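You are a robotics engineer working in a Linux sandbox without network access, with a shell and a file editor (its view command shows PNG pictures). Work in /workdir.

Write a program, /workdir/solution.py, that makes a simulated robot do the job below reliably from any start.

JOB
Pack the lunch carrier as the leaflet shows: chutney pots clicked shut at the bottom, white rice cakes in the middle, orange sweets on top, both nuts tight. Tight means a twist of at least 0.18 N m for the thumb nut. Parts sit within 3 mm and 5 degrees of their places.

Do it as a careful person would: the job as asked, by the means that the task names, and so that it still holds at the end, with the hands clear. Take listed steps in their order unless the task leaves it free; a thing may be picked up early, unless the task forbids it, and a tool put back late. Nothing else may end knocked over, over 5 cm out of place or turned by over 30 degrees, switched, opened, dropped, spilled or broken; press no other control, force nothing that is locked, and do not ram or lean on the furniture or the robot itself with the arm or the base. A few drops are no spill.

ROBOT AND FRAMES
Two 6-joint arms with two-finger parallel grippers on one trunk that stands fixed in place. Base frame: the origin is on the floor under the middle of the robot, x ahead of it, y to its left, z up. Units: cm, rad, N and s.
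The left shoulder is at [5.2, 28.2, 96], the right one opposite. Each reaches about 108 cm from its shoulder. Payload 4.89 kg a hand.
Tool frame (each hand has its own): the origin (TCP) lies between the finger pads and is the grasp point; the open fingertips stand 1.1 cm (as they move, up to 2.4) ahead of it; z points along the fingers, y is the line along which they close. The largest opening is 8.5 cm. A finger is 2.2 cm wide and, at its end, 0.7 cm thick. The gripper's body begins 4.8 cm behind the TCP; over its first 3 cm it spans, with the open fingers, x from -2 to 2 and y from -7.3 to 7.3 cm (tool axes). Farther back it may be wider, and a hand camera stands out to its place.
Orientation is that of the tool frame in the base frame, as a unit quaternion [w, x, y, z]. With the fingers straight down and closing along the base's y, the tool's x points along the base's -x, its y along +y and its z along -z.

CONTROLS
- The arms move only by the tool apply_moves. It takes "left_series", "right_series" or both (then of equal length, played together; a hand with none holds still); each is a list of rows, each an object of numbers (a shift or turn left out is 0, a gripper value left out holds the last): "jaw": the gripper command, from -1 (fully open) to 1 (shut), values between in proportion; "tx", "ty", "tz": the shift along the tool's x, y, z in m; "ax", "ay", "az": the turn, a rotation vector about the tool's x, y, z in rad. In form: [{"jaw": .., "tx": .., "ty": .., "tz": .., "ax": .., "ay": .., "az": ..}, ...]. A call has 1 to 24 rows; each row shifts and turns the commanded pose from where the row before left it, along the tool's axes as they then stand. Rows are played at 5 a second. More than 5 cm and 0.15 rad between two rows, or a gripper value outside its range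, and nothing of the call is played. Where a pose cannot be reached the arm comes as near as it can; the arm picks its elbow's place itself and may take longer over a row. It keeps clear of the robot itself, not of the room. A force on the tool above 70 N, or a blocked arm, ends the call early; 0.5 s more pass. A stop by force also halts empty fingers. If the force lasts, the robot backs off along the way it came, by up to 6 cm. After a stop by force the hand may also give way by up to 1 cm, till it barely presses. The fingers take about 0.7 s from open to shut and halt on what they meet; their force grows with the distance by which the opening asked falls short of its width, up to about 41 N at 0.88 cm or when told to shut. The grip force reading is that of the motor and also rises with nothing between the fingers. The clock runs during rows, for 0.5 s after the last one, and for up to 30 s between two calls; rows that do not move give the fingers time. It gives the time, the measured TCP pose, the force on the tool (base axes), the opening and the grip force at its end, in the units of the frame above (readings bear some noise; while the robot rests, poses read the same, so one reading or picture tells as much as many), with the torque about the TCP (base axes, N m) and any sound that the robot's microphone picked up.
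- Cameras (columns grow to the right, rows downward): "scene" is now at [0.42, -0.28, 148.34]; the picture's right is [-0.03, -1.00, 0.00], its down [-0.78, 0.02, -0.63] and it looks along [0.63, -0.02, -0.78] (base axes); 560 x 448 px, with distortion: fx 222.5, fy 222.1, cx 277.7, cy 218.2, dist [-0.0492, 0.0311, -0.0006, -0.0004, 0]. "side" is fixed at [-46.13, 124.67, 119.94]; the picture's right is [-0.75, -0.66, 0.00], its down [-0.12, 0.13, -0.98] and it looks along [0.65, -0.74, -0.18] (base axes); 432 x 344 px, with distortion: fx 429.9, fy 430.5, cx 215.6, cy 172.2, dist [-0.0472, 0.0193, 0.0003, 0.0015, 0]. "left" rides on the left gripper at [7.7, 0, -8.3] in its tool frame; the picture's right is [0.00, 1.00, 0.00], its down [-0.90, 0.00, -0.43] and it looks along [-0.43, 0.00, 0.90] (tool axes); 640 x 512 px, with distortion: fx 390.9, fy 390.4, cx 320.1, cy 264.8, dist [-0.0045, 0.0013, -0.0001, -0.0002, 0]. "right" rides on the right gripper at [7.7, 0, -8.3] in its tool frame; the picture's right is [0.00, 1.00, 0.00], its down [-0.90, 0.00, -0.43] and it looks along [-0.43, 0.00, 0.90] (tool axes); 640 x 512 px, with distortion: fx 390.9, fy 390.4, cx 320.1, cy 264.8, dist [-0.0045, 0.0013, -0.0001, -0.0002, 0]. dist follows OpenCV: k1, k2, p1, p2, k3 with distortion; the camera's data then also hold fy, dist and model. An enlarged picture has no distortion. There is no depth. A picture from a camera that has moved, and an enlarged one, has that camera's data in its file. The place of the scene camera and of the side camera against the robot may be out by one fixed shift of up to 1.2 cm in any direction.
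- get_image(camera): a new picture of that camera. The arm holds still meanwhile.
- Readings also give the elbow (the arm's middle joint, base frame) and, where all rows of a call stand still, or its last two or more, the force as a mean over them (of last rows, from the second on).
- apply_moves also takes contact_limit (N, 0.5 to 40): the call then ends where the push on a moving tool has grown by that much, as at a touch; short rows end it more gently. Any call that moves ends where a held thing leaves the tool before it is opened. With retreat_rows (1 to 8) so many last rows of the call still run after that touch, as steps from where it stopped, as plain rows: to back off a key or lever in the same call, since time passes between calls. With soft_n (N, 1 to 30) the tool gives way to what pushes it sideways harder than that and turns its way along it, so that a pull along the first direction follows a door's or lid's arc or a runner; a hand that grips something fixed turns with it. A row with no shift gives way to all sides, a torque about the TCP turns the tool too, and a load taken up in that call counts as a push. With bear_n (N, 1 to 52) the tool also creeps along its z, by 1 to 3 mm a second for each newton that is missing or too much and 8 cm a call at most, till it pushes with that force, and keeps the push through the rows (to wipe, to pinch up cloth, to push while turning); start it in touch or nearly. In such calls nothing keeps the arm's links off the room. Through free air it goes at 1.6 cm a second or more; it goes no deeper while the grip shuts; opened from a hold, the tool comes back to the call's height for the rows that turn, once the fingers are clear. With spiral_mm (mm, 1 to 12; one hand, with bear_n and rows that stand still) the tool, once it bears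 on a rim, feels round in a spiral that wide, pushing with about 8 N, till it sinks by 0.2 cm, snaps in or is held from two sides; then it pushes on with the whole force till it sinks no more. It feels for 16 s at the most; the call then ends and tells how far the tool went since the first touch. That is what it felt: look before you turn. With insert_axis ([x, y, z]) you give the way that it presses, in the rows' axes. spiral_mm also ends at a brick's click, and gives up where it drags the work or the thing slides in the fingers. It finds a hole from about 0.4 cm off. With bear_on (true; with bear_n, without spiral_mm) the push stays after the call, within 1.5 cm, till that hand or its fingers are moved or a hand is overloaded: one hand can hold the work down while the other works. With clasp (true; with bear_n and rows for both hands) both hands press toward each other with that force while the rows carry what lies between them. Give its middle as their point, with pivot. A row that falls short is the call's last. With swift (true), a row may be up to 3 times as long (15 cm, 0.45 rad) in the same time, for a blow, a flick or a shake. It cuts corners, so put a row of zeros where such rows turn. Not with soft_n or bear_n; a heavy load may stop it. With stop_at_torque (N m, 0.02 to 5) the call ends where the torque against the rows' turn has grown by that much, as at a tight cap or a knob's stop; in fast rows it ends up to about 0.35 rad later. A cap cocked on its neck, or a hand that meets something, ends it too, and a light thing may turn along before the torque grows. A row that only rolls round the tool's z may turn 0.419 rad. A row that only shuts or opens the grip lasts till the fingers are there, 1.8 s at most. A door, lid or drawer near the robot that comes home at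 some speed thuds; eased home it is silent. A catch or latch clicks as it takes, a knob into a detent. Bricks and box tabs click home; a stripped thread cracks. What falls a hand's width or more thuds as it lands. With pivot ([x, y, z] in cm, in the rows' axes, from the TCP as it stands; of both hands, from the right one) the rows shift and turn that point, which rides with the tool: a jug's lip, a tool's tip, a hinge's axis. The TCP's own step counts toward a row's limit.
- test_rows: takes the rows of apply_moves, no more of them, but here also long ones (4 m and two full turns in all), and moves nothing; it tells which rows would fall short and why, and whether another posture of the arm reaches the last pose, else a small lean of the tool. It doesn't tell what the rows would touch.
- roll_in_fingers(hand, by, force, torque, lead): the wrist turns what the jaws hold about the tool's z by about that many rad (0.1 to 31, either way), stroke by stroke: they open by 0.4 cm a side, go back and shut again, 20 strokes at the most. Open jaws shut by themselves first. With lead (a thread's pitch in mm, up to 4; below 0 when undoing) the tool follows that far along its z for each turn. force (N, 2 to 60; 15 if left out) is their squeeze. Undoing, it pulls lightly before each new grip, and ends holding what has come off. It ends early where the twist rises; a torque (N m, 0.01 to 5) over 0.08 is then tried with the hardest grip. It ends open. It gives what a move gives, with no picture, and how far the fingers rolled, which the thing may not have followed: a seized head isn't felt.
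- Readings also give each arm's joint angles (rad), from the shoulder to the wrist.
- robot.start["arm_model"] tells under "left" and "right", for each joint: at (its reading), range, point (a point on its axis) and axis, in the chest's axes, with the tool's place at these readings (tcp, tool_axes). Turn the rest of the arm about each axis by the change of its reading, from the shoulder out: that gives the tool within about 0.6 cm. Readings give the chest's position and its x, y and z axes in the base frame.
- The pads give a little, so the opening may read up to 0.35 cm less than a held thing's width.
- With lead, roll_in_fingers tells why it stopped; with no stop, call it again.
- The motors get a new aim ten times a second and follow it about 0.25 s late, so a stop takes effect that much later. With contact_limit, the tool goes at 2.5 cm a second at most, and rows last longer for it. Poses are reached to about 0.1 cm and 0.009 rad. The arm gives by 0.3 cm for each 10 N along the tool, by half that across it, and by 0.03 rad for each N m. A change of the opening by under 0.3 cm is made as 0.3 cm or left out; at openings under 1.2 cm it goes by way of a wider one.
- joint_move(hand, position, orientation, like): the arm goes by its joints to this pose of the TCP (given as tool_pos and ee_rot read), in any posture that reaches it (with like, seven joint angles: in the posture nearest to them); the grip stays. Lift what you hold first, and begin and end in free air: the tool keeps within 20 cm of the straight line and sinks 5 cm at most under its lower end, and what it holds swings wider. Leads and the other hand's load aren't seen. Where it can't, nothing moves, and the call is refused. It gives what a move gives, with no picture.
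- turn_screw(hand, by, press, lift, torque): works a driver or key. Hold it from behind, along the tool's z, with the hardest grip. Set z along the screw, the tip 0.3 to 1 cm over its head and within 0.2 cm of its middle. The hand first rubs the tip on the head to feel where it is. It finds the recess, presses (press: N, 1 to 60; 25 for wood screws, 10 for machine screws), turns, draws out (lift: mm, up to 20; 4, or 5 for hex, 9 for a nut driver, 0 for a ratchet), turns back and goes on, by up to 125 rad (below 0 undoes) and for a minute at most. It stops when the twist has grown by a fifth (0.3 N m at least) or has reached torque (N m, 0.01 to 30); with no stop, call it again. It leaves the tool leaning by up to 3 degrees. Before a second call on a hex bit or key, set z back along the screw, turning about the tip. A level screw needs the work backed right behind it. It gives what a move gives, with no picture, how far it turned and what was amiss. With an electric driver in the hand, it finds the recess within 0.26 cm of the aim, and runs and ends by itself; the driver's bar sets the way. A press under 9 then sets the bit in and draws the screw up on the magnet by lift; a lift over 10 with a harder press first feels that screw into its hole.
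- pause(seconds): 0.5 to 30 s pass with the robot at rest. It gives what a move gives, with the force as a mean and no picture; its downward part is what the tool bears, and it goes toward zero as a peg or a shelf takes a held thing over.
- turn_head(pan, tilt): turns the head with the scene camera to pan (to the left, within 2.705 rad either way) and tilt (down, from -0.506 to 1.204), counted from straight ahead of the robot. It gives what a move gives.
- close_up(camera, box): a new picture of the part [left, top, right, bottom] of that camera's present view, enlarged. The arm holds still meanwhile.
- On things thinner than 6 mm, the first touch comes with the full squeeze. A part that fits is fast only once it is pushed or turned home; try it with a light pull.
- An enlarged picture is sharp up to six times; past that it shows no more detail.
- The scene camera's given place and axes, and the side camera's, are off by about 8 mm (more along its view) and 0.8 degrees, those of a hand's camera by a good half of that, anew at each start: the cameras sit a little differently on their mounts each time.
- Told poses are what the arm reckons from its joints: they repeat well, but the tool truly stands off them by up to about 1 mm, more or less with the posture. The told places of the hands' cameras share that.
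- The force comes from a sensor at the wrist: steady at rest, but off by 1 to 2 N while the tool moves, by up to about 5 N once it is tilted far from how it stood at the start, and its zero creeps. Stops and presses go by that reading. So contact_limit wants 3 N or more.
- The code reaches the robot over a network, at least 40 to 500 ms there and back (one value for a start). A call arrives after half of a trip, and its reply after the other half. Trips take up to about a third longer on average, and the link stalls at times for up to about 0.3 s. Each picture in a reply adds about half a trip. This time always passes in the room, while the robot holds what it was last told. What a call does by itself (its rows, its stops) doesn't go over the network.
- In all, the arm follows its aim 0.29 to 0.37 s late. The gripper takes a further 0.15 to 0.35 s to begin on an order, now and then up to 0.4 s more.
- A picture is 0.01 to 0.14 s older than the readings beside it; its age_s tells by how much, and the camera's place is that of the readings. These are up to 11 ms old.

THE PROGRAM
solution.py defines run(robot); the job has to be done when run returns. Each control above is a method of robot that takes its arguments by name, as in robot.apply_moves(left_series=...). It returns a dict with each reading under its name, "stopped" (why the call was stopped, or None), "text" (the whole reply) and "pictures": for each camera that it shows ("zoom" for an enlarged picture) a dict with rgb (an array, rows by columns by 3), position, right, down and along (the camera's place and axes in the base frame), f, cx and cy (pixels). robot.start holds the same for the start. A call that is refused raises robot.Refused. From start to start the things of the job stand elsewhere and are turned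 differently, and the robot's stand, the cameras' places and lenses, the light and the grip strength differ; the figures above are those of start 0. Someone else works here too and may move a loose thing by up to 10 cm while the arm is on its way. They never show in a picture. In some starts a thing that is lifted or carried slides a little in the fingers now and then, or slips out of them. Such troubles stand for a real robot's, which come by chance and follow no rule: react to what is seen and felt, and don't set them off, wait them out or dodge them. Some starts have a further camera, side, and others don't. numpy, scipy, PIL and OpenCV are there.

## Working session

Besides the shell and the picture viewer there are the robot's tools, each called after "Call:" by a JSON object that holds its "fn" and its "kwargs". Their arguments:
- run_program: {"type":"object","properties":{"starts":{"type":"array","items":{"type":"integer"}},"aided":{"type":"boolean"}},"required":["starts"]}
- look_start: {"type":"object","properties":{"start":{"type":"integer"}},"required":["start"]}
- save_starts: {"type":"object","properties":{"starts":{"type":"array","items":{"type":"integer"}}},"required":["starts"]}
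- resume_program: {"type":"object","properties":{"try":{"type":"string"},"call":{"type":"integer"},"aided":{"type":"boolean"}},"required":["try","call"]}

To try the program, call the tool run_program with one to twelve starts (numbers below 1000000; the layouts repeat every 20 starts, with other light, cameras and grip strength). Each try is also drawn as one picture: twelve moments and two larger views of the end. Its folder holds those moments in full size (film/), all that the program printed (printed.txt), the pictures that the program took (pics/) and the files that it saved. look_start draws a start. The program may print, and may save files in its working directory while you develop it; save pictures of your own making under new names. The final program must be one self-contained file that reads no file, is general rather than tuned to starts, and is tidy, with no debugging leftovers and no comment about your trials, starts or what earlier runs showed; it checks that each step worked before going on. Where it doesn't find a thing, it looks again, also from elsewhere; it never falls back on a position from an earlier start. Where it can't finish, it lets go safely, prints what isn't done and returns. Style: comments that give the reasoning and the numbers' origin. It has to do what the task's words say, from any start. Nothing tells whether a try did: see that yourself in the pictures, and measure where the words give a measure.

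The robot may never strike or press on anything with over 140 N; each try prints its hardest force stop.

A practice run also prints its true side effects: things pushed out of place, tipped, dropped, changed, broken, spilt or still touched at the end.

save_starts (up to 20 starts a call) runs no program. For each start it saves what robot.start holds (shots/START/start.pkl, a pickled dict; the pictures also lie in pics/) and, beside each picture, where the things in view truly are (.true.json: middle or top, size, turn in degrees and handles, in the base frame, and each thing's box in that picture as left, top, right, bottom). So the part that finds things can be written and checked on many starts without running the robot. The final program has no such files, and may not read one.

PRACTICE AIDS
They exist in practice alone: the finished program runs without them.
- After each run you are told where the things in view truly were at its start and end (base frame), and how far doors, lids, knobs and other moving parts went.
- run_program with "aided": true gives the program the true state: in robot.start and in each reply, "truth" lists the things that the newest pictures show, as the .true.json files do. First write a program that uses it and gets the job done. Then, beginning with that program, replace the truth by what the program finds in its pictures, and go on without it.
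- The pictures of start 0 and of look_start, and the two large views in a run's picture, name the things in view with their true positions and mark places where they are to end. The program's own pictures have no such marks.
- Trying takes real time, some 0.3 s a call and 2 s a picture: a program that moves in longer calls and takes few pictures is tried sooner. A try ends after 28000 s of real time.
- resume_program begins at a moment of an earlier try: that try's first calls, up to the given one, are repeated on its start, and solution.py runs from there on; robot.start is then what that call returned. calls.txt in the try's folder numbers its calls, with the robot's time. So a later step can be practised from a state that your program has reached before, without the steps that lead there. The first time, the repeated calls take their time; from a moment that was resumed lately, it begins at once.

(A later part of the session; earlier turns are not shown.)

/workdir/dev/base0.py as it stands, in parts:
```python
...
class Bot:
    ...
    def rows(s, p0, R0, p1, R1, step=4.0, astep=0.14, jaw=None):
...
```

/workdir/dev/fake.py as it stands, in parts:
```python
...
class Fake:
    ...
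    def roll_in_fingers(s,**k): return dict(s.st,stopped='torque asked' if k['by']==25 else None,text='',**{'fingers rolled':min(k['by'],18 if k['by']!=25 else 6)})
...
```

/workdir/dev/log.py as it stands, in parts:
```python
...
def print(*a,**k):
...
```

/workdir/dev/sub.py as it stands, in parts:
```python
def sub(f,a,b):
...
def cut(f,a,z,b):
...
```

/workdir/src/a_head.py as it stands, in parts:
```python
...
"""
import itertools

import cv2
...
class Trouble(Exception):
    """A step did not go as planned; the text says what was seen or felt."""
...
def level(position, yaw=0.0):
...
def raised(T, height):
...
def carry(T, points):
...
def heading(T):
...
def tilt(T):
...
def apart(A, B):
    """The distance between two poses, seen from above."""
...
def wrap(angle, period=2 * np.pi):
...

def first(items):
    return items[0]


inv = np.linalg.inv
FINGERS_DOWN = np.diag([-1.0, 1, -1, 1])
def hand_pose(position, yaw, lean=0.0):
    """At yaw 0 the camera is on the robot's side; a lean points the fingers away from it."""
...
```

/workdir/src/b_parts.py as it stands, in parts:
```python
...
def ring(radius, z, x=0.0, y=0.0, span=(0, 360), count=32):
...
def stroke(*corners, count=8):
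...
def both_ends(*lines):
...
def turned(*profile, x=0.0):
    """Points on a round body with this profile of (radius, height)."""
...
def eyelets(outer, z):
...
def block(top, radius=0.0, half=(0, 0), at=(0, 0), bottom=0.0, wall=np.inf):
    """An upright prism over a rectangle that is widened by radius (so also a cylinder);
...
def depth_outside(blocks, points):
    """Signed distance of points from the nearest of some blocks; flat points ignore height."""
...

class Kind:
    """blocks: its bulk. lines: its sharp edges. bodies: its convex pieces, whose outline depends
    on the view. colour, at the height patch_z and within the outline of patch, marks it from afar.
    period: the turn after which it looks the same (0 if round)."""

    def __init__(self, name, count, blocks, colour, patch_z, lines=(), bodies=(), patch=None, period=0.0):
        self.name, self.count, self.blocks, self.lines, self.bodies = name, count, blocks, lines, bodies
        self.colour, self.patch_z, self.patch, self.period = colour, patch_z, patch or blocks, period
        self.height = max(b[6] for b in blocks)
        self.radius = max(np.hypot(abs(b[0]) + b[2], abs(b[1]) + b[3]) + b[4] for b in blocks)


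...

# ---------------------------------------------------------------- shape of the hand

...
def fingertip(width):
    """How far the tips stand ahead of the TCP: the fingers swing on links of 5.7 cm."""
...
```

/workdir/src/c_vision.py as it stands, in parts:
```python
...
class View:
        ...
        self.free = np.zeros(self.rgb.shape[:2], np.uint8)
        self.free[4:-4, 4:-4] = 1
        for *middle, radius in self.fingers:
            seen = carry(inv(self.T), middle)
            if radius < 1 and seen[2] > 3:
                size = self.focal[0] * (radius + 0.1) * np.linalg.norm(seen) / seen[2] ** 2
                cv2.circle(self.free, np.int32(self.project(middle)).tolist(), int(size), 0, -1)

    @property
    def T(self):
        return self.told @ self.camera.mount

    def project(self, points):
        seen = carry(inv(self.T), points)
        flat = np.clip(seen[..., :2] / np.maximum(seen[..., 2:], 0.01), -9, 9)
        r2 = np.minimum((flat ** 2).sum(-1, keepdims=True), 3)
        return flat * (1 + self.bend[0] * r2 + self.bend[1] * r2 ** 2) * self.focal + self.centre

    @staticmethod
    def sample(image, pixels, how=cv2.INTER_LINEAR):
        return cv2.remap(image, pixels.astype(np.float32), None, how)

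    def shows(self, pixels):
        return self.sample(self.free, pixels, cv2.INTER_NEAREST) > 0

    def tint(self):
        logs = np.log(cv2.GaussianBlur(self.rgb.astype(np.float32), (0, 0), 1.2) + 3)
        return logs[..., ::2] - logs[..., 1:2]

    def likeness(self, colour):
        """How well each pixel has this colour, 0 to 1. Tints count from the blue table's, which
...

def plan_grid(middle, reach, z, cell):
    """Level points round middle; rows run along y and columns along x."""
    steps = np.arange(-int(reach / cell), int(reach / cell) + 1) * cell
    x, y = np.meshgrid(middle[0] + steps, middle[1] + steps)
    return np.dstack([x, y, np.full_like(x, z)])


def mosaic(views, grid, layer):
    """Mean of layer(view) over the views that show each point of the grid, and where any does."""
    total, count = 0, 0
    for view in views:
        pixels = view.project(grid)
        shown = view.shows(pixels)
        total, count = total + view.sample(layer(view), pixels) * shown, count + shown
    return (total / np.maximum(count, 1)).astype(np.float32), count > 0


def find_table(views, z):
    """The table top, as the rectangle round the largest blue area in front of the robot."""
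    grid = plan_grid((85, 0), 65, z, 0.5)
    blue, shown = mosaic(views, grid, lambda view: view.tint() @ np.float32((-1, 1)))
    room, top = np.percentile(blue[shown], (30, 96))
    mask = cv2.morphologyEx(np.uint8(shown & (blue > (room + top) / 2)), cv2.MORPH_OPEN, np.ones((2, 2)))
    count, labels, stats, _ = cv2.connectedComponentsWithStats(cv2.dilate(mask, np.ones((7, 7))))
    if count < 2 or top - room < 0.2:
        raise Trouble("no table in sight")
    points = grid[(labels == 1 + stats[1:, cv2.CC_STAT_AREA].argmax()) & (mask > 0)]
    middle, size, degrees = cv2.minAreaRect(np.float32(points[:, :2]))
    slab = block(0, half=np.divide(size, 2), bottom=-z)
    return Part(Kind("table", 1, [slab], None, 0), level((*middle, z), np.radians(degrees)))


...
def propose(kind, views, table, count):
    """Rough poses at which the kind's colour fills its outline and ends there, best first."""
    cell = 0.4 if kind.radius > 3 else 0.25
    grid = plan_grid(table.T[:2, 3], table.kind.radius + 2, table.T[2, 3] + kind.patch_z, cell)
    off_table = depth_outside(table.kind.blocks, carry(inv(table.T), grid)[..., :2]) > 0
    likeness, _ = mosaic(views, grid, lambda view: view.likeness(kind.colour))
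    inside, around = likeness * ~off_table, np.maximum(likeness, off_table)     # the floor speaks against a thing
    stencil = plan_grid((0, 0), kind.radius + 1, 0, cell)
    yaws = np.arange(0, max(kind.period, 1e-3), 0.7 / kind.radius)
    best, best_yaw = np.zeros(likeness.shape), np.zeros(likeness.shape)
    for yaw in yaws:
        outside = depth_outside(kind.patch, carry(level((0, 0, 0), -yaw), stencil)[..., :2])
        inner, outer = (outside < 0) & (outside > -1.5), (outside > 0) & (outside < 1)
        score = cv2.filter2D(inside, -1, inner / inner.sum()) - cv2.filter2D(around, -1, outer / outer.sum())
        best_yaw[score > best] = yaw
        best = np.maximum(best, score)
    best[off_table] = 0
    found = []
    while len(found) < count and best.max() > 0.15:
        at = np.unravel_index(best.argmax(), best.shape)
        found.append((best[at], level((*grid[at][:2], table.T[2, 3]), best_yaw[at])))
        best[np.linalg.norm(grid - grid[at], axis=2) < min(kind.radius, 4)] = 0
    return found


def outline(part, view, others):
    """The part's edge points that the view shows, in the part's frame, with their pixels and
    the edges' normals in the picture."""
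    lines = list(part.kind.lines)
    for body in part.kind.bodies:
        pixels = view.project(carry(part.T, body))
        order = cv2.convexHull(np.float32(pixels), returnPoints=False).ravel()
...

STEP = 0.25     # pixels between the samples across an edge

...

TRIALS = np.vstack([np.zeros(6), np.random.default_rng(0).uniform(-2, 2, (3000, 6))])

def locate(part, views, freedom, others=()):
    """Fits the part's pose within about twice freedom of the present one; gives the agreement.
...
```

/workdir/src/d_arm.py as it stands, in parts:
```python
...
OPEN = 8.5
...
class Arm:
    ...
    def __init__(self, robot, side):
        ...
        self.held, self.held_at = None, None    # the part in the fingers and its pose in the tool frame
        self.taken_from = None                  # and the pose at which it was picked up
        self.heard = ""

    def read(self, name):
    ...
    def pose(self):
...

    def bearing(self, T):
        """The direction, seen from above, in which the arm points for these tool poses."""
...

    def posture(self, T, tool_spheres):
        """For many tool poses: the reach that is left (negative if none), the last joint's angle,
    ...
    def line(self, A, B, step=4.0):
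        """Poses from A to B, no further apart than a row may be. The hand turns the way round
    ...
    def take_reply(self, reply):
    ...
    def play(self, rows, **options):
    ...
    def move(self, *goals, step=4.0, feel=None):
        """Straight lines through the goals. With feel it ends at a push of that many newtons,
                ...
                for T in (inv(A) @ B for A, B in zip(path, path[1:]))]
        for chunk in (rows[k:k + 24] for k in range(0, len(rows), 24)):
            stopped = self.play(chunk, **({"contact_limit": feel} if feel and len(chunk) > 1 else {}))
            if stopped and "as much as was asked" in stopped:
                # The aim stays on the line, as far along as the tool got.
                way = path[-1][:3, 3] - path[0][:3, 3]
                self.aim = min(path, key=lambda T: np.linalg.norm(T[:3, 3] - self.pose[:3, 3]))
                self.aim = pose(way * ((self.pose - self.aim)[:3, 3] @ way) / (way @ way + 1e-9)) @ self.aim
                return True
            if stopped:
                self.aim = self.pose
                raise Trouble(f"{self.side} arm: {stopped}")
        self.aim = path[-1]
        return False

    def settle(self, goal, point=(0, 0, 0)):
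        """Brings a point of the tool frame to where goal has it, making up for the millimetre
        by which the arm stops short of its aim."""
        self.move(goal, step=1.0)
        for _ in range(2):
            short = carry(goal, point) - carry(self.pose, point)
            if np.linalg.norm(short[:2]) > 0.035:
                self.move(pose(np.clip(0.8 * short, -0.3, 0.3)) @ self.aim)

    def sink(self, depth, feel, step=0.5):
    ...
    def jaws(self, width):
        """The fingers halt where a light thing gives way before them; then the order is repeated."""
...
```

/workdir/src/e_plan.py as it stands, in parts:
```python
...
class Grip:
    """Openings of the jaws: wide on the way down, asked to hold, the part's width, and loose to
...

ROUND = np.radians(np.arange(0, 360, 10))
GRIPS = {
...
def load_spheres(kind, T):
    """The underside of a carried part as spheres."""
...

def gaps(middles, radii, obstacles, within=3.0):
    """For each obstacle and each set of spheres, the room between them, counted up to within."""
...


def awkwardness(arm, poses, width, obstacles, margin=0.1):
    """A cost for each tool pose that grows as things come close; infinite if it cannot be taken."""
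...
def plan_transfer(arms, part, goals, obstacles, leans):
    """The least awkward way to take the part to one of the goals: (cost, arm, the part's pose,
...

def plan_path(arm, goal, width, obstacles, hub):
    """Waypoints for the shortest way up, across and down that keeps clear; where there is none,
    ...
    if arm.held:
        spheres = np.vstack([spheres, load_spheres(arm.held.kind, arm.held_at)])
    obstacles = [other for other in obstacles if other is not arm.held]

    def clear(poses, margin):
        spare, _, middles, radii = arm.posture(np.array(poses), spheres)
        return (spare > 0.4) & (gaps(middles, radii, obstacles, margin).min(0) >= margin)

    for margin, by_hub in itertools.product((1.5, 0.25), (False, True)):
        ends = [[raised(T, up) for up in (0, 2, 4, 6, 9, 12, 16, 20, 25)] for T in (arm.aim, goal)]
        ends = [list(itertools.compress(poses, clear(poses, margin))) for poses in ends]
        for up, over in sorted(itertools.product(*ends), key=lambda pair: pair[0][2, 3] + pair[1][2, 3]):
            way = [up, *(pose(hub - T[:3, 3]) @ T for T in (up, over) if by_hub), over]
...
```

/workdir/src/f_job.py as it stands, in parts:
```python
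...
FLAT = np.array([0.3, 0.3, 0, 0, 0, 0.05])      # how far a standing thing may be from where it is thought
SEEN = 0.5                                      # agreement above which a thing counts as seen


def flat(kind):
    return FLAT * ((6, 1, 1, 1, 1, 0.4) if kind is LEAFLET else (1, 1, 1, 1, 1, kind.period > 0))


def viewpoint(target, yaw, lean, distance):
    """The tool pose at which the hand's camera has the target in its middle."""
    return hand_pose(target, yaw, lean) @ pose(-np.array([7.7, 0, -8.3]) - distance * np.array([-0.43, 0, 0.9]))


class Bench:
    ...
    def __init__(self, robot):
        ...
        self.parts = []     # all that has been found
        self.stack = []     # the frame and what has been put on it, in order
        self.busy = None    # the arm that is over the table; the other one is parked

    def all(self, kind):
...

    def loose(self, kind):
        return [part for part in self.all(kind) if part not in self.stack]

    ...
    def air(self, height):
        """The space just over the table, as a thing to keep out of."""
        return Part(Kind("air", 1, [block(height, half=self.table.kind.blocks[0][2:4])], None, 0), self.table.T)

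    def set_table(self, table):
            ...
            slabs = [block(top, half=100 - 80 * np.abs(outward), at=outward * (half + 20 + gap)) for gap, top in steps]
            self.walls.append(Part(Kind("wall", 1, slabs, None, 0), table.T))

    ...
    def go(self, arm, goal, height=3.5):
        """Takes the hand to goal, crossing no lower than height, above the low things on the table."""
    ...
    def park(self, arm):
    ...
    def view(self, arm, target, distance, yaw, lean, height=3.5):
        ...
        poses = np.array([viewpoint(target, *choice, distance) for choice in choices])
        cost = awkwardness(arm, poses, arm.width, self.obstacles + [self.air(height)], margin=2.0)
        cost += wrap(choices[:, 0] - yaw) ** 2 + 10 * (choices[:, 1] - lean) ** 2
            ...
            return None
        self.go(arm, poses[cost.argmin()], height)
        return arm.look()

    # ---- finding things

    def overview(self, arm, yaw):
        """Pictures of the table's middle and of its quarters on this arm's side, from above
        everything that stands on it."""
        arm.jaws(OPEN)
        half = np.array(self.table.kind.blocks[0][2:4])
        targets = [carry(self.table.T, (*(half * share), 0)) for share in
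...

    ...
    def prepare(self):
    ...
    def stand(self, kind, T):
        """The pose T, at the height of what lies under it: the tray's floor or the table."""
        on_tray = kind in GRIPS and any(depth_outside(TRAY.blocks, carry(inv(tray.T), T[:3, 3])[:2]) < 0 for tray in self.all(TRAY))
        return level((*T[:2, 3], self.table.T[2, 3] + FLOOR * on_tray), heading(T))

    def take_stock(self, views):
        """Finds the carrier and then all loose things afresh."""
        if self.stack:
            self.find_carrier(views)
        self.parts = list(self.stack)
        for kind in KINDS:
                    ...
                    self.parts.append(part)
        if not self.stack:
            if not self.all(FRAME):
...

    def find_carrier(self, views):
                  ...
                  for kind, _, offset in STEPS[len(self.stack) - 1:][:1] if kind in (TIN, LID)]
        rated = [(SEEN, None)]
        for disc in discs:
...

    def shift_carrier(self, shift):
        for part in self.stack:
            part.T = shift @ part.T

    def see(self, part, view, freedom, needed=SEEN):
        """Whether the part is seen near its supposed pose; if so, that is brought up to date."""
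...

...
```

```bash
cd /workdir && cp -r src tmp/src_027 && python3 - <<'E'
import sys; sys.path.insert(0,'dev')
from sub import *
f='src/b_parts.py'
cut(f,'class Kind:','# ---------------------------------------------------------------- shape of the hand','''class Look:
    """The edges that a thing shows. lines: its sharp edges, seen from above; under: those seen
    from below. bodies: its convex pieces, whose outline depends on the view."""

    def __init__(self, lines=(), bodies=(), under=()):
        self.lines, self.bodies, self.under = list(lines), list(bodies), list(under)


class Kind:
    """blocks: its bulk. colour, at the height patch_z and within the outline of patch, marks it from
    afar. period: the turn after which it looks the same (0 if round). walls: bodies of steel, which
    mirror the table while the thing stands, and so are of use only for a fallen one."""

    def __init__(self, name, blocks, count=1, colour=None, patch_z=0.0, patch=None, period=0.0, walls=(), **edges):
        self.name, self.blocks, self.count, self.period = name, blocks, count, period
        self.colour, self.patch_z, self.patch = colour, patch_z, patch or blocks
        self.standing = self.held = Look(**edges)
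        self.fallen = Look(self.standing.lines, self.standing.bodies + list(walls), self.standing.under)
        self.height = max(b[6] for b in blocks)
        self.radius = max(np.hypot(abs(b[0]) + b[2], abs(b[1]) + b[3]) + b[4] for b in blocks)

    @functools.cached_property
    def bulk(self):
        """Points about 1 cm apart that fill it."""
        layers = np.linspace(0.3, self.height - 0.3, int(self.height + 0.8))
        grid = np.vstack([plan_grid((0, 0), self.radius, z, 1.0) for z in layers])
        return grid[depth_outside(self.blocks, grid) < 0.27]


ROD_X, ROD_TOP = 7.4, 15.0
RODS = (ROD_X, -ROD_X)
WELL_Y, FLOOR = 3.0, 0.4        # a tin's two wells; the floor's height in a tin and in the tray

FRAME = Kind(
    "frame", [block(0.6, 6.0), block(0.6, half=(8.35, 1.0))] + [block(ROD_TOP, 0.3, at=(x, 0)) for x in RODS],
    1, "grey", 0.6, period=np.pi,
    lines=both_ends(ring(6.0, 0.6, span=(12, 168)), ring(0.205, ROD_TOP, ROD_X, count=24),
                    stroke((6.1, -1, 0.6), (8.35, -1, 0.6), (8.35, 1, 0.6), (6.1, 1, 0.6))))
TIN = Kind(
    "tin", [block(4.4, 6.2, wall=0.3), block(FLOOR, 6.2)] + [block(3.8, 1.0, at=(x, 0), bottom=3.4) for x in RODS],
    3, "grey", 4.3, period=np.pi, patch=[block(0, 6.2), block(0, 1.0, half=(ROD_X, 0))],
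    lines=eyelets(0.99, 3.8) + both_ends(
        ring(6.21, 4.39, span=(10, 170)), ring(5.93, 4.39, span=(0, 180)), ring(5.76, FLOOR, span=(0, 180), count=16),
        ring(2.53, FLOOR, y=WELL_Y, count=16), ring(2.7, 0.74, y=WELL_Y, count=16)),
    under=eyelets(0.99, 3.4) + [ring(5.6, 0), ring(6.2, 0.35)], walls=[turned((6.2, 0.35), (6.2, 4.4))])
LID = Kind(
    "carrier lid", [block(1.0, 6.25), block(0.8, 1.0, half=(ROD_X, 0)), block(2.4, 0.78)], 1, "grey", 0.7, period=np.pi,
    lines=eyelets(1.0, 0.8) + both_ends(ring(6.25, 0.68, span=(10, 170))),
    under=eyelets(1.0, 0.4) + both_ends(ring(6.25, 0.4, span=(10, 170))) + [ring(5.7, 0)],
    bodies=[turned((0.78, 1.1), (0.78, 2.2), (0.58, 2.4))])
BRACKETS = eyelets(1.1, 0.4) + both_ends(*[stroke((6.6, y, 0.4), (3.7, y, 0.4), (3.7, y, 5.2)) for y in (0.98, -0.98)],
                                         *[stroke((x, -1, 5.27), (x, 1, 5.27), count=6) for x in (3.44, 3.71)])
HANDLE = Kind(
    "handle", [block(0.4, 1.05, half=(1.5, 0), at=(x, 0)) for x in (5.9, -5.9)] + [block(5.1, half=(3.5, 0.5), bottom=3.8)]
    + [block(5.3, half=(0.2, 1.0), at=(x, 0)) for x in (3.55, -3.55)], 1, "grey", 0.4, period=np.pi,
    patch=[block(0.4, 1.0, half=(1.4, 0), at=(x, 0)) for x in (6, -6)],
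    lines=BRACKETS, under=BRACKETS, bodies=[turned((0.65, -3.4), (0.65, 3.4), x=4.45)[:, ::-1]])
POT = Kind("chutney pot", [block(2.7, 2.0)], 2, "chutney", 2.5, lines=[ring(2.0, 2.7, count=24), ring(1.85, 2.7, count=72)],
           under=[ring(1.75, 0)], walls=[turned((1.75, 0), (2.0, 0.27), (2.0, 2.7))])
CAP = Kind("pot lid", [block(1.2, 2.3)], 2, "red", 0.7, lines=[ring(2.3, 1.17)],
           under=[ring(2.28, 0.02), ring(2.07, 0.02)], bodies=[turned((2.28, 0.02), (2.3, 1.17))])
# From above, an empty well has the outline of a cake; the crease round the cake's top tells them apart.
LENS = turned((1.4, 0), (2.2, 0.37), (2.4, 1.43), (2.03, 2.02), (1.4, 2.27), (0.1, 2.4))
CAKE = Kind("rice cake", [block(2.4, 2.38)], 2, "white", 1.5, lines=[ring(2.0, 2.02, count=110)], bodies=[LENS])
CAKE.held = Look(bodies=[LENS * (1, 0.94, 1)])      # the fingers squeeze it a little
BALL = [(1.74 * np.cos(a), 1.56 + 1.74 * np.sin(a)) for a in np.linspace(-0.08, 1.4, 12)]      # it sits in a paper cup
SWEET = Kind("sweet", [block(3.3, 2.08)], 2, "orange", 1.7, bodies=[turned(*BALL), turned((1.68, 0), (2.05, 1.3), *BALL)])
NUT = Kind("thumb nut", [block(1.9, 1.3)], 2, "black", 1.3, under=[ring(0.8, 0)],
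           bodies=[turned((0.8, 0), (1.27, 0.5), (1.27, 1.72), (1.12, 1.9))])
TRAY = Kind(
    "tray", [block(FLOOR, 1.5, half=(11, 7.5)), block(1.2, 1.5, half=(11, 7.5), wall=1.0)], 1, "not blue", 1.0, period=np.pi,
    lines=both_ends(stroke((10.5, 9, 1), (-10.5, 9, 1), count=24), stroke((12.5, -7, 1), (12.5, 7, 1), count=24)))
# The leaflet is a board that leans back on a stand; its bulk is modelled as a flight of steps.
LEAFLET = Kind(
    "leaflet", [block(3 * k + 2, half=(21, 9.5 - 0.83 * k), at=(0, 9.5 + 0.83 * k)) for k in range(10)],
    1, "grey", 0.5, period=2 * np.pi, patch=[block(0, half=(21, 5), at=(0, 5))],
    lines=[stroke((-21, 15.1, 27), (-21, 0, 0.55), (21, 0, 0.55), (21, 15.1, 27), count=32)])
KINDS = [LEAFLET, TRAY, TIN, FRAME, LID, HANDLE, CAP, SWEET, CAKE, POT, NUT]


class Part:
    def __init__(self, kind, T, look=None):
        self.kind, self.T, self.look = kind, T, look or kind.standing

    @property
    def middle(self):
        return carry(self.T, (0, 0, self.kind.height / 2))

    def distance(self, points):
        return depth_outside(self.kind.blocks, carry(inv(self.T), points))

    def beside(self, points):
        """Like distance, but seen along its own z."""
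        return depth_outside(self.kind.blocks, carry(inv(self.T), points)[..., :2])


''')
f='src/a_head.py'
sub(f,'import itertools\n','import functools\nimport itertools\n')
sub(f,'''def first(items):''','''def plan_grid(middle, reach, z, cell):
    """Level points round middle; rows run along y and columns along x."""
    steps = np.arange(-int(reach / cell), int(reach / cell) + 1) * cell
    x, y = np.meshgrid(middle[0] + steps, middle[1] + steps)
    return np.dstack([x, y, np.full_like(x, z)])


def unit(vectors):
    return vectors / (np.linalg.norm(vectors, axis=-1, keepdims=True) + 1e-12)


def first(items):''')
f='src/c_vision.py'
cut(f,'def plan_grid(','def mosaic','')
sub(f,'Kind("table", 1, [slab], None, 0)','Kind("table", [slab])')
sub(f,'depth_outside(table.kind.blocks, carry(inv(table.T), grid)[..., :2]) > 0','table.beside(grid) > 0')
cut(f,'def outline(','STEP = 0.25','''SIGHT = np.arange(0.5, 24, 0.5)     # steps along a line of sight


def edges_towards(part, eye):
    """The edge points that the part turns towards an eye, and the piece of edge that each stands
    for; all in the part's frame."""
    lines = list(part.look.lines if eye[2] > part.kind.height / 2 else part.look.under)
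    axes = np.linalg.svd([eye])[2]
    for body in part.look.bodies:
        seen = (body - eye) @ axes.T
        flat = seen[:, 1:] / seen[:, :1]
        order = cv2.convexHull(np.float32(1000 * flat), returnPoints=False).ravel()
        order = np.r_[order, order[0]]
        way = np.r_[0, np.cumsum(np.linalg.norm(np.diff(flat[order], axis=0), axis=1))]
        even = np.linspace(0, way[-1], 33 if part.kind.period else 81)
        lines.append(np.column_stack([np.interp(even, way, axis) for axis in body[order].T]))
    points = np.vstack([line[1:-1] for line in lines])
    pieces = np.vstack([line[2:] - line[:-2] for line in lines]) / 2
    if part.kind.period != np.pi:   # only the steel parts' blocks are exact enough to hide their own edges
        return points, pieces
    rays = points[:, None] + unit(eye - points)[:, None] * SIGHT[:24, None]
    shown = (depth_outside(part.kind.blocks, rays) > np.minimum(0.15 * SIGHT[:24] - 0.15, 0.15)).all(1)
    return points[shown], pieces[shown]


def unhidden(placed, view, others):
    """Which of these points none of the others hides from the view."""
    shown = view.shows(view.project(placed)[None])[0] if len(placed) else np.zeros(0, bool)
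    rays = placed[:, None] + unit(view.T[:3, 3] - placed)[:, None] * SIGHT[:, None]
    for other in others:
        near = shown & (np.linalg.norm(rays - other.middle, axis=2).min(1) < other.kind.radius + other.kind.height / 2)
        if near.any():
            shown[near] = other.distance(rays[near]).min(1) > 0.15
    return shown


def outline(part, view, others):
    """The part's edge points that the view shows, in the part's frame, with their pixels and
    the edges' normals in the picture."""
    points, pieces = edges_towards(part, carry(inv(part.T), view.T[:3, 3]))
    shown = unhidden(carry(part.T, points), view, [other for other in others if other is not part])
    points, pieces = points[shown], pieces[shown]
    pixels = view.project(carry(part.T, points))
    return points, pixels, unit(view.project(carry(part.T, points + 0.01 * pieces)) - pixels)[:, ::-1] * (1, -1)


''')
sub(f,'''TRIALS = np.vstack''','''def colour_share(part, view):
    """How much of the middle of the part has its kind's colour."""
    grid = carry(part.T, plan_grid((0, 0), 0.5 * part.kind.radius, part.kind.patch_z, 0.2))
    return view.sample(view.likeness(part.kind.colour), view.project(grid)).mean()


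TRIALS = np.vstack''')

f='src/d_arm.py'
sub(f,'''        self.taken_from = None                  # and the pose at which it was picked up
''','''        self.grip, self.taken_from = None, None     # how and where it was picked up
''')
sub(f,'''    def bearing(self, T):''','''    @property
    def holding(self):
        """Empty fingers read up to 0.2 N, unless they are shut on each other."""
        return self.read("gripper_force") > 0.5 and abs(self.width - self.grip.width) < 0.25

    def bearing(self, T):''')
cut(f,'''        for chunk in (rows[k:k + 24]''','''    def settle(''','''        for chunk in (rows[k:k + 24] for k in range(0, len(rows), 24)):
            stopped = self.play(chunk, **({"contact_limit": feel} if feel and len(chunk) > 1 else {}))
            if not stopped:
                continue
            reached = np.argmin([np.abs(T - self.pose).sum() for T in path])
            if "as much as was asked" in stopped:
                # The aim stays on the line, as far along as the tool got.
                way = unit(path[-1][:3, 3] - path[0][:3, 3])
                self.aim = pose(way * ((self.pose - path[reached])[:3, 3] @ way)) @ path[reached]
                return True
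            self.aim = self.pose
            if "left the tool" not in stopped or not self.held:
                raise Trouble(stopped)
            if not self.holding:
                raise Trouble(f"the {self.held.kind.name} has slipped out")
            # Food is held so lightly that it is sometimes told lost while the fingers still have it.
            return self.move(*path[reached + 1:-1], step=step, feel=feel)
        self.aim = path[-1]
        return False

''')

f='src/e_plan.py'
cut(f,'ROUND = np.radians','def gaps(','''class Pinch(Grip):
    """A grip for a fallen part: across the y of any of the places, which are poses in the
    part's frame, with the hand coming from any side."""

    def __init__(self, wide, asked, width, places):
        super().__init__(wide, asked, width, wide, 0)
        self.places = np.array(places)

    def tools(self):
        turns = [pose(turn=(0, lean, 0)) @ pose((aside, 0, 0.4 - fingertip(self.width)))
                 for lean in ROUND for aside in (-0.6, 0, 0.6)]
        return (self.places[:, None] @ np.array(turns)).reshape(-1, 4, 4)


def all_round(*heights, y=0.0):
    return [level((0, 0, z), yaw) @ pose((0, y, 0)) for z in heights for yaw in ROUND]


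def either_way(*points, yaw=0.0):
    return [level(point, yaw + turn) for point in points for turn in (0, np.pi)]


ROUND = np.radians(np.arange(0, 360, 10))
GRIPS = {
    TIN: Grip(2.5, 0.0, 0.43, 1.6, 2.1, y=6.05),        # by the wall, half way between the eyelets
    LID: Grip(3.5, 0.0, 1.55, 3.0, 1.25, yaws=ROUND),   # by the knob
    HANDLE: Grip(3.0, 0.0, 1.3, 2.6, 3.3),              # by the bar
    POT: Grip(5.4, 3.7, 4.0, 4.7, 1.0, yaws=[0]),
    CAP: Grip(5.8, 4.3, 4.6, 5.3, 0.3, yaws=[0]),
    NUT: Grip(4.0, 2.0, 2.6, 3.4, 0.9, yaws=[0]),
    # Food dents from 7 N on: these openings press it with about 2 N.
    CAKE: Grip(6.0, 4.3, 4.35, 5.4, 0.55, yaws=[0]),
    SWEET: Grip(5.2, 4.03, 4.15, 4.8, 0.7, yaws=[0]),
}
PINCHES = {
    TIN: [Pinch(2.2, 0.0, 0.43, [T @ turn for T in all_round(2.7, y=6.05) for turn in either_way((0, 0, 0))]),
          Pinch(3.4, 0.0, 2.0, either_way(*[(x, 0, 3.6) for x in RODS]))],                  # by an eyelet
    LID: [Pinch(3.0, 0.0, 1.55, all_round(1.7, 2.0)), Pinch(3.4, 0.0, 2.0, either_way(*[(x, 0, 0.6) for x in RODS]))],
    HANDLE: [Pinch(OPEN, 0.0, 7.45, either_way(*[(0, y, 3.0) for y in (-0.4, 0, 0.4)], yaw=np.pi / 2)),    # end to end
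             Pinch(2.6, 0.0, 1.3, [pose((0, 0, 4.45), (roll, 0, 0)) for roll in ROUND])],
    POT: [Pinch(4.8, 3.7, 4.0, all_round(0.9, 1.8))],
    CAP: [Pinch(5.4, 4.3, 4.6, all_round(0.45, 0.75))],
    NUT: [Pinch(3.6, 2.0, 2.6, all_round(1.0, 1.4))],
    CAKE: [Pinch(5.5, 4.3, 4.35, all_round(1.0, 1.4))],
    SWEET: [Pinch(5.0, 4.03, 4.15, all_round(1.2))],
}


def alike(kind, T):
    """The poses in which a part of this kind looks the same as at T."""
    return [T @ level((0, 0, 0), yaw) for yaw in (np.arange(0, 6, kind.period) if kind.period else ROUND)]


def withdrawn(tools, distance):
    """Tool poses moved as nearly upwards as can be without moving along the line of closing."""
    moved, closing = np.array(tools), tools[..., :3, 1]
    moved[..., :3, 3] += distance * unit((0, 0, 1) - closing * closing[..., 2:])
    return moved


''')
sub(f,'''        spheres = np.vstack([spheres, load_spheres(arm.held.kind, arm.held_at)])
''','''        spheres = np.vstack([spheres, np.insert(carry(arm.held_at, arm.held.kind.bulk), 3, 0.55, axis=1)])
''')
cut(f,'''    for margin, by_hub in''','''        for up, over in sorted''','''    # Where a stop has left the hand nearer to something than planned, it may leave as near.
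    for margin, by_hub in itertools.product((1.5, 0.25, -0.5), (False, True)):
        ends = [[raised(T, up) for up in (0, 2, 4, 6, 9, 12, 16, 20, 25)] for T in (arm.aim, goal)]
        ends = [list(itertools.compress(poses, clear(poses, margin))) for poses in ends]
''')
sub(f,'''        return (spare > 0.4) & (gaps(middles, radii, obstacles, margin).min(0) >= margin)''','''        return (spare > min(margin, 0.4)) & (gaps(middles, radii, obstacles, abs(margin)).min(0) >= margin)''')
sub(f,'''def plan_path(''','''def plan_rescue(arms, part, spots, obstacles):
    """The way to lift a fallen part and set it on one of the spots as nearly upright as the hand
    can: (cost, arm, grip, the tool's pose in the part's frame, goal). The hand leans by up to
    65 degrees each way, so a part that is upside down is let go on its edge, to fall upright."""
    starts, steepest = [], np.radians(65)
    for arm, grip in itertools.product(arms, PINCHES[part.kind]):
        grasps = grip.tools()
        tools = part.T @ grasps
        usable = (-tools[:, 2, 2] > np.cos(steepest)) & (np.abs(tools[:, 2, 1]) < 0.6)
        grasps, tools = grasps[usable], tools[usable]
        cost = sum(awkwardness(arm, withdrawn(tools, up), grip.wide, obstacles, 0.03) for up in (0, 1.5, 5)) / 6
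        slant = np.arccos(np.clip(-grasps[:, 2, 2], -1, 1))     # of the hand, were the part upright
        cost += 2 * (1 + tools[:, 2, 2]) + slant ** 2 + 20 * np.maximum(slant - steepest, 0)
        starts += [(cost[k], arm, grip, grasps[k], slant[k]) for k in np.argsort(cost)[:12] if np.isfinite(cost[k])]
    best = (np.inf, None, None, None, None)
    for (cost, arm, grip, grasp, slant), lean in itertools.product(starts, np.radians((65, 55, 40, 20, 0))):
        left_over = max(slant - lean, 0)
        cost += 20 * (left_over - max(slant - steepest, 0))
        if cost < best[0] and spots:
            tipped = pose(turn=left_over * unit(np.cross(grasp[:3, 2], (0, 0, -1))))
            tipped = raised(tipped, -lowest_point(part.kind, tipped[2, :3]))
            goals = np.array([level(spot[:3, 3], yaw) @ tipped for spot in spots for yaw in ROUND[::2]])
            others = [other for other in obstacles if other is not part]
            total = cost + awkwardness(arm, goals @ grasp, grip.wide, others) / 2
            total += awkwardness(arm, raised(goals @ grasp, 6), grip.wide, others) / 2
            bulk = part.kind.bulk @ goals[:, :3, :3].transpose(0, 2, 1) + goals[:, None, :3, 3] + (0, 0, 0.8)
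            total[gaps(bulk, np.zeros(bulk.shape[1]), others).min(0) < 0.5] = np.inf
            if total.min() < best[0]:
                best = (total.min(), arm, grip, grasp, goals[total.argmin()])
    return best


def plan_path(''')
E
cat > src/c_vsearch.py <<'E'


# ---------------------------------------------------------------- finding a fallen part

def lowest_point(kind, ups):
    """How far up a part's lowest point is from its origin, for upward directions in its frame."""
    look = kind.fallen
    return (ups @ np.vstack(look.lines + look.under + look.bodies)[::3].T).min(-1)


def unexplained_edges(view, known):
    """For eight directions, each pixel's distance from the nearest edge of that direction that
    belongs to none of the known parts."""
    across, down = (cv2.Sobel(view.detail, cv2.CV_32F, *order) for order in ((1, 0), (0, 1)))
    edges = cv2.Canny(np.int16(across), np.int16(down), 14, 28, L2gradient=True)
    for part in known:
        _, pixels, normals = outline(part, view, known)
        stretch = np.clip(np.linalg.norm(pixels - np.roll(pixels, 1, 0), axis=1, keepdims=True), 1, 12) / 2
        for pixel, along in zip(pixels, stretch * normals[:, ::-1] * (1, -1)):
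            cv2.line(edges, *np.int32(np.rint([pixel - along, pixel + along])).tolist(), 0, 2)
    direction = np.angle(((across + 1j * down) ** 2).sum(2)) / 2 + np.pi / 2
    return np.array([cv2.distanceTransform(
        np.uint8((edges == 0) | (np.abs(wrap(direction - k * np.pi / 8, np.pi)) > 0.33)), cv2.DIST_L2, 3) for k in range(8)])
E
python3 - <<'E'
import sys; sys.path.insert(0,'dev')
from sub import *
f='src/f_job.py'
cut(f,'SEEN = 0.5 ','def flat(','''SEEN = 0.5                                      # agreement above which a thing counts as seen

# The leaflet's steps: what goes on, onto the part of which step (0 is the frame), and where on it.
STEPS = dict(enumerate([
    (TIN, 0, (0, 0, 0.6)), (POT, 1, (0, WELL_Y, FLOOR)), (POT, 1, (0, -WELL_Y, FLOOR)),
    (CAP, 2, (0, 0, 1.9)), (CAP, 3, (0, 0, 1.9)),
    (TIN, 0, (0, 0, 4.7)), (CAKE, 6, (0, WELL_Y, FLOOR)), (CAKE, 6, (0, -WELL_Y, FLOOR)),
    (TIN, 0, (0, 0, 8.8)), (SWEET, 9, (0, WELL_Y, FLOOR)), (SWEET, 9, (0, -WELL_Y, FLOOR)),
    (LID, 0, (0, 0, 12.8)), (HANDLE, 0, (0, 0, 13.6)), (NUT, 0, (ROD_X, 0, 14.6)), (NUT, 0, (-ROD_X, 0, 14.6))], 1))


''')
sub(f,'''        self.stack = []     # the frame and what has been put on it, in order
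''','''        self.placed = {}    # those that make up the carrier so far, by their step
''')
cut(f,'''    def loose(self, kind):''','''    @property
    def obstacles''','''    @property
    def loose(self):
        return [part for part in self.parts if part.kind in GRIPS and part not in self.placed.values()]

    @property
    def tier(self):
        """The step of the uppermost part that is threaded on both rods, or that of the frame."""
        return max(step for step, part in self.placed.items() if part.kind.period)

    @property
    def next_step(self):
        return min(set(STEPS) - set(self.placed), default=None)

''')
sub(f,'Kind("air", 1, [block(height, half=self.table.kind.blocks[0][2:4])], None, 0)','Kind("air", [block(height, half=self.table.kind.blocks[0][2:4])])')
sub(f,'Kind("wall", 1, slabs, None, 0)','Kind("wall", slabs)')
sub(f,'awkwardness(arm, poses, arm.width, self.obstacles','awkwardness(arm, poses, OPEN, self.obstacles')
sub(f,'''        self.go(arm, poses[cost.argmin()], height)
''','''        self.go(arm, poses[cost.argmin()], height)
        if arm.width < OPEN - 0.3:
            arm.jaws(OPEN)
''')
sub(f,'''        arm.jaws(OPEN)
        half =''','''        half =''')
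sub(f,'any(depth_outside(TRAY.blocks, carry(inv(tray.T), T[:3, 3])[:2]) < 0 for','any(tray.beside(T[:3, 3]) < 0 for')
sub(f,'''        if self.stack:
            self.find_carrier(views)
        self.parts = list(self.stack)''','''        if self.placed:
            self.find_carrier(views)
        self.parts = list(self.placed.values())''')
cut(f,'''        if not self.stack:''','''        rated = [(SEEN, None)]''','''        if not self.placed:
            if not self.all(FRAME):
                raise Trouble("the frame is not in sight")
            # The far rod is counted first, so that its nut goes on while the near one is not in the way.
            frame = self.placed[0] = self.all(FRAME)[0]
            frame.T = level(frame.T[:3, 3], wrap(heading(frame.T), np.pi))

    def find_carrier(self, views):
        """Finds it by its uppermost disc, which may be one that has just slid down the rods."""
        discs = [part for _, part in sorted(self.placed.items()) if part.kind in (FRAME, TIN, LID)][-1:]
        discs += [Part(kind, self.placed[0].T @ level(offset))
                  for step, (kind, _, offset) in STEPS.items() if step == self.next_step and kind in (TIN, LID)]
''')
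sub(f,'''        for part in self.stack:
            part.T = shift''','''        for part in self.placed.values():
            part.T = shift''')
cut(f,'''    def see(self, part''',None,'''    def see(self, part, view, freedom):
        """Whether a close picture shows the part near its supposed pose; if so, that is brought up
        to date. A black nut in the hand's shadow shows only half of its edges."""
        supposed = part.T
        if locate(part, [view], freedom, self.parts) > (0.35 if part.kind is NUT else 0.6):
            if part.kind not in (POT, CAP, SWEET) or tilt(part.T) > 0.5 or colour_share(part, view) > 0.3:
                return True
        part.T = supposed
        return False

    def follow_carrier(self, view, freedom):
        """Brings the pose of the whole carrier up to date by a close picture of its top part."""
        top = self.placed[self.tier]
        supposed = top.T
        seen = self.see(top, view, freedom)
        shift, top.T = top.T @ inv(supposed), supposed
        self.shift_carrier(shift)
        return seen

    def close_views(self, part):
        """Pictures of a part from above and from around it, by the arm that is nearer."""
        arm = min(self.arms, key=lambda arm: np.linalg.norm(arm.base - part.middle))
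        views = [self.view(arm, part.middle, 19 + 1.5 * part.kind.radius, arm.bearing(part.T) + yaw, lean)
                 for yaw, lean in ((-2.0, 0.2), (-0.6, 0.44), (0.4, -0.44), (1.7, 0.3))]
        return [view for view in views if view]
''')
open('src/g_pack.py','w').write('''

# ---------------------------------------------------------------- handling things

LEANS = np.radians((0, 10, -10, 20, -20, 30, -30, 40, -40, 50, -50))
IN_HAND = {TIN: (0.2, 0.1, 0.3, 0.02, 0.04, 0.02), LID: (0.2, 0.2, 0.3, 0.03, 0.03, 0.03),
           HANDLE: (0.25, 0.08, 0.3, 0.02, 0.04, 0.01)}


class Hands(Bench):

    def reach(self, arm, part, grip, grasp):
        """Brings the open fingers round the part, after a last look from just above it."""
        above = 5.0 if isinstance(grip, Pinch) else max(part.kind.height + 2, 5.5) - grip.tip
        freedom = (0.1, 0.1, 0.1, 0, 0, 0) if isinstance(grip, Pinch) else flat(part.kind)
        arm.jaws(grip.wide)
        self.go(arm, withdrawn(part.T @ grasp, above))
        supposed = part.T
        if not self.see(part, arm.look(0.5), freedom) and not isinstance(grip, Pinch) or apart(part.T, supposed) > 0.6:
            raise Trouble(f"the {part.kind.name} is not where it was")
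        arm.settle(withdrawn(part.T @ grasp, above))
        way = (part.T @ grasp - withdrawn(part.T @ grasp, above))[:3, 3]
        goal = pose(way) @ arm.aim
        if arm.move(goal, step=0.5, feel=5) and np.linalg.norm((arm.aim - goal)[:3, 3]) > 0.4:
            raise Trouble(f"the fingers met something on the way to the {part.kind.name}")

    def pick(self, arm, part, grip, grasp):
        self.reach(arm, part, grip, grasp)
        for asked in grip.asked - 0.05 * np.arange(5):
            # Food is gripped no harder than needed. The jaws make no small steps, so they start afresh.
            arm.jaws(max(asked, 0))
            if arm.read("gripper_force") > 1.0:
                break
            arm.jaws(grip.loose)
        arm.grip = grip
        if not arm.holding:
            raise Trouble(f"the fingers missed the {part.kind.name}")
        arm.held, arm.held_at, arm.taken_from = part, inv(arm.pose) @ part.T, part.T
        arm.move(raised(arm.aim, 2), step=0.7)
        self.check_hold(arm)

    def check_hold(self, arm):
        """Measures how the part sits in the fingers now. So close up, half the pixels are plenty,
        and faint edges in the hand's shadow stand out better. One picture tells little about
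        depth, so a slide is believed only where it fits clearly better than a firm hold."""
        part = arm.held
        if not arm.holding:
            raise Trouble(f"the {part.kind.name} has slipped out")
        if isinstance(arm.grip, Pinch):
            return
        views, others = [arm.look(0.5)], [other for other in self.parts if other is not part]
        firm, slid = (Part(part.kind, part.T, part.kind.held) for _ in range(2))
        agreed, fit = max((locate(firm, views, flat(part.kind) / 6, others), firm),
                          (locate(slid, views, IN_HAND.get(part.kind, (0.15, 0.06, 0.3, 0, 0, 0)), others) - 0.07, slid), key=first)
        if agreed > SEEN:
            part.T, arm.held_at = fit.T, inv(arm.pose) @ fit.T

    def lower(self, arm, goal, height):
        """Sets the held part down by feel. The arm stops late, so the last stretch is slow. An early
        touch within 0.9 cm may come from a slide in the fingers; the next look decides."""
        part = arm.held
        arm.settle(raised(goal @ inv(arm.held_at), height), arm.held_at[:3, 3])
        if not arm.sink(height - 0.4, feel=4):
            arm.sink(0.55, feel=3, step=0.08)
        if part.T[2, 3] - goal[2, 3] > 0.9:
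            raise Trouble(f"the {part.kind.name} does not go down")

    def let_go(self, arm, rise):
        self.parts.remove(arm.held)
        self.last_seen, arm.held = arm.held.middle, None
        arm.jaws(arm.grip.loose)
        arm.move(withdrawn(arm.aim, rise), step=1.5)

    def set_down(self, arm, goal):
        part = arm.held
        self.go(arm, raised(goal @ inv(arm.held_at), 5.5))
        self.check_hold(arm)
        self.lower(arm, goal, 5.5)
        self.let_go(arm, 6)
        self.parts.append(Part(part.kind, goal))

    def free_spots(self, part):
        """Poses on the near side of the table with the most room all round."""
        grid = plan_grid(self.table.T[:2, 3], self.table.kind.radius, self.table.T[2, 3], 3.0).reshape(-1, 3)
        grid = grid[(grid[:, 0] < self.table.T[0, 3] - 5) & (self.table.distance(grid) < 0.01)]
        spots = np.array([level(p, yaw) for p in grid for yaw in np.arange(0, part.kind.period + 0.01, np.pi / 8)])
        points = part.kind.bulk[::3] @ spots[:, :3, :3].transpose(0, 2, 1) + spots[:, None, :3, 3]
        room = [-2 * self.table.beside(points)]
        room += [other.beside(points) - 5 * (other.kind in (FRAME, LEAFLET)) for other in self.parts if other is not part]
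        room = np.min(room, axis=(0, 2))
        return [spots[k] for k in np.argsort(-room)[:4] if room[k] > 2]

    def set_aside(self, part, limit):
        """Takes a part to a free spot, if that is less awkward than limit; tells whether it did."""
        goals = [T for spot in self.free_spots(part) for T in alike(part.kind, spot)]
        cost, arm, start, grasp, goal = plan_transfer(self.arms, part, goals, self.obstacles, LEANS)
        if cost < limit:
            part.T = start
            self.pick(arm, part, GRIPS[part.kind], grasp)
            self.set_down(arm, goal)
        return cost < limit

    def rescue(self, part):
        cost, arm, grip, grasp, goal = plan_rescue(self.arms, part, self.free_spots(part), self.obstacles)
        if np.isinf(cost):
            raise Trouble(f"no way to take hold of the {part.kind.name}")
        self.pick(arm, part, grip, grasp)
        self.set_down(arm, goal)

    def clear_ground(self):
        """Moves what the growing carrier would fence in, such as the handle that lies between it
        and the leaflet."""
        full = Part(Kind("full carrier", [block(ROD_TOP - 1, 6.2)]), self.placed[0].T)
        for part in self.loose:
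            if apart(part.T, full.T) < 18:
                later = plan_transfer(self.arms, part, alike(part.kind, raised(full.T, ROD_TOP + 3)), self.obstacles + [full], LEANS)[0]
                if later > 1.5:
                    self.set_aside(part, later - 1)

    def empty_hand(self, arm):
        """Puts back what the hand holds, or else sets it down on what is under it, and backs off."""
        if arm.held and arm.holding:
            try:
                return self.set_down(arm, arm.taken_from)
            except Trouble:
                if arm.held and arm.holding:
                    arm.sink(arm.held.middle[2] - self.table.T[2, 3], feel=4, step=0.3)
        rise = 5 if arm.posture(raised(arm.aim, 5)[None], np.zeros((0, 4)))[0] > 1 else 0
        if arm.held:
            self.let_go(arm, rise)
        else:
            arm.jaws(min(arm.width + 0.6, OPEN))
            arm.move(withdrawn(arm.aim, rise), step=1.5)


# ---------------------------------------------------------------- the job

class Packer(Hands):

    def __init__(self, robot):
        super().__init__(robot)
        self.fastened = set()   # steps whose pot lid has clicked or whose nut is run down
        self.tight = set()

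    def seat(self, step):
        """Where the part of this step belongs. A loose lid belongs on its pot, wherever that stands;
        a shut one takes the pot along, and so belongs over the well."""
        kind, base, offset = STEPS[step]
        return (self.seat(base) if kind is CAP and step in self.fastened else self.placed[base].T) @ level(offset)

    def confirm(self, step, view):
        """Counts the part of this step as placed if the picture shows it within 2 mm of its place;
        the rods see to that for what is threaded on them."""
        kind, base, _ = STEPS[step]
        part = self.placed.pop(step, Part(kind, self.seat(step)))
        if part in self.parts:
            self.parts.remove(part)
        if len(self.all(kind)) < kind.count and self.see(part, view, flat(kind)):
            self.parts.append(part)
            if apart(part.T, self.seat(step)) < (0.2 if base else 0.7):
                self.placed[step] = part
        return step in self.placed

    def inspect(self):
        """Looks down on the carrier, and notes which parts of the open tier are in their places."""
        frame, view = self.placed[0], None
        for arm in sorted(self.arms, key=lambda arm: arm is not self.busy):
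            yaw = heading(arm.aim @ FINGERS_DOWN)
            yaw += wrap(heading(frame.T) + np.pi / 2 - yaw, np.pi)      # a rod on either side of the fingers
            view = view or self.view(arm, carry(frame.T, (0, 0, ROD_TOP)), 21, yaw, -0.44)
        if not view:
            raise Trouble("no hand gets over the carrier")
        contents = list(itertools.takewhile(lambda step: not STEPS[step][0].period, range(self.tier + 1, len(STEPS) + 1)))
        # The lid has much the outline of the open tin: what tells is that it hides the contents.
        covered = self.next_step and self.next_step not in contents and not any(
            self.see(self.placed[step], view, flat(STEPS[step][0]) / 6) for step in contents[-2:])
        if not (covered and self.confirm(self.next_step, view)) and self.follow_carrier(view, FLAT / 2):
            for step in reversed(contents):
                hidden = step in self.placed and STEPS[step][0] is POT and any(
                    apart(cap.T, self.placed[step].T) < 2 for cap in self.all(CAP))
                if STEPS[step][1] in self.placed and not hidden:
                    self.confirm(step, view)
        self.see(frame, view, FLAT / 3)     # the eyelets have a millimetre of play on the rods

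    def survey(self, yaw):
        """Looks at everything afresh, and closely at what has come to lie somewhere new."""
        before = self.loose
        views = [view for arm in self.arms for view in self.overview(arm, yaw)]
        self.take_stock(views)
        new = [part for part in self.loose if not any(old.kind is part.kind and apart(old.T, part.T) < 0.5 for old in before)]
        self.inspect()
        self.examine(new, views)

    def fetch(self, kind, seat):
        """Picks up a loose part of this kind in a grasp that suits the seat: one that lies in or on
        something if there is one, else the handiest. Where that is hard, the part is set down on
        a free spot first, and taken anew."""
        for last_chance in (False, True):
            parts = [part for part in self.loose if part.kind is kind]
            if not parts:
                raise Trouble(f"no {kind.name} in sight")
            parts = [part for part in parts if part.T[2, 3] > self.stand(kind, part.T)[2, 3] + 0.25] or parts
            plans = [(*plan_transfer(self.arms, part, alike(kind, seat), self.obstacles, LEANS[:5]), part) for part in parts]
            cost, arm, start, grasp, goal, part = min(plans, key=first)
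            if cost < 4 or last_chance or apart(part.T, seat) < 1 or not self.set_aside(part, cost - 1):
                break
        if np.isinf(cost):
            self.rescue(part)
            raise Trouble(f"the {kind.name} had to be freed first")
        part.T = start
        self.pick(arm, part, GRIPS[kind], grasp)
        return arm, goal

    def put(self, step):
        """Takes the part over its place, aims by a picture that shows both, and sets it down."""
        kind, base, _ = STEPS[step]
        arm, goal = self.fetch(kind, self.seat(step))
        turn = inv(self.seat(step)) @ goal
        if base == 0:   # high enough to show the rods' tips, then just over them
            rods = self.placed[0].T[2, 3] + ROD_TOP - goal[2, 3]
            high, low = rods + 2.5, rods + 0.7 - (3.4 if kind is TIN else 0)
        else:
            high, low = self.placed[self.tier].T[2, 3] + TIN.height + 2 - goal[2, 3], (1.6 if kind is CAP else 1.0)
        self.go(arm, raised(goal @ inv(arm.held_at), high))
        self.check_hold(arm)
        view = arm.look()
        if not self.follow_carrier(view, (0.12, 0.12, 0, 0, 0, 0.003)):
            raise Trouble("the carrier is not where it was")
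        if base != self.tier:
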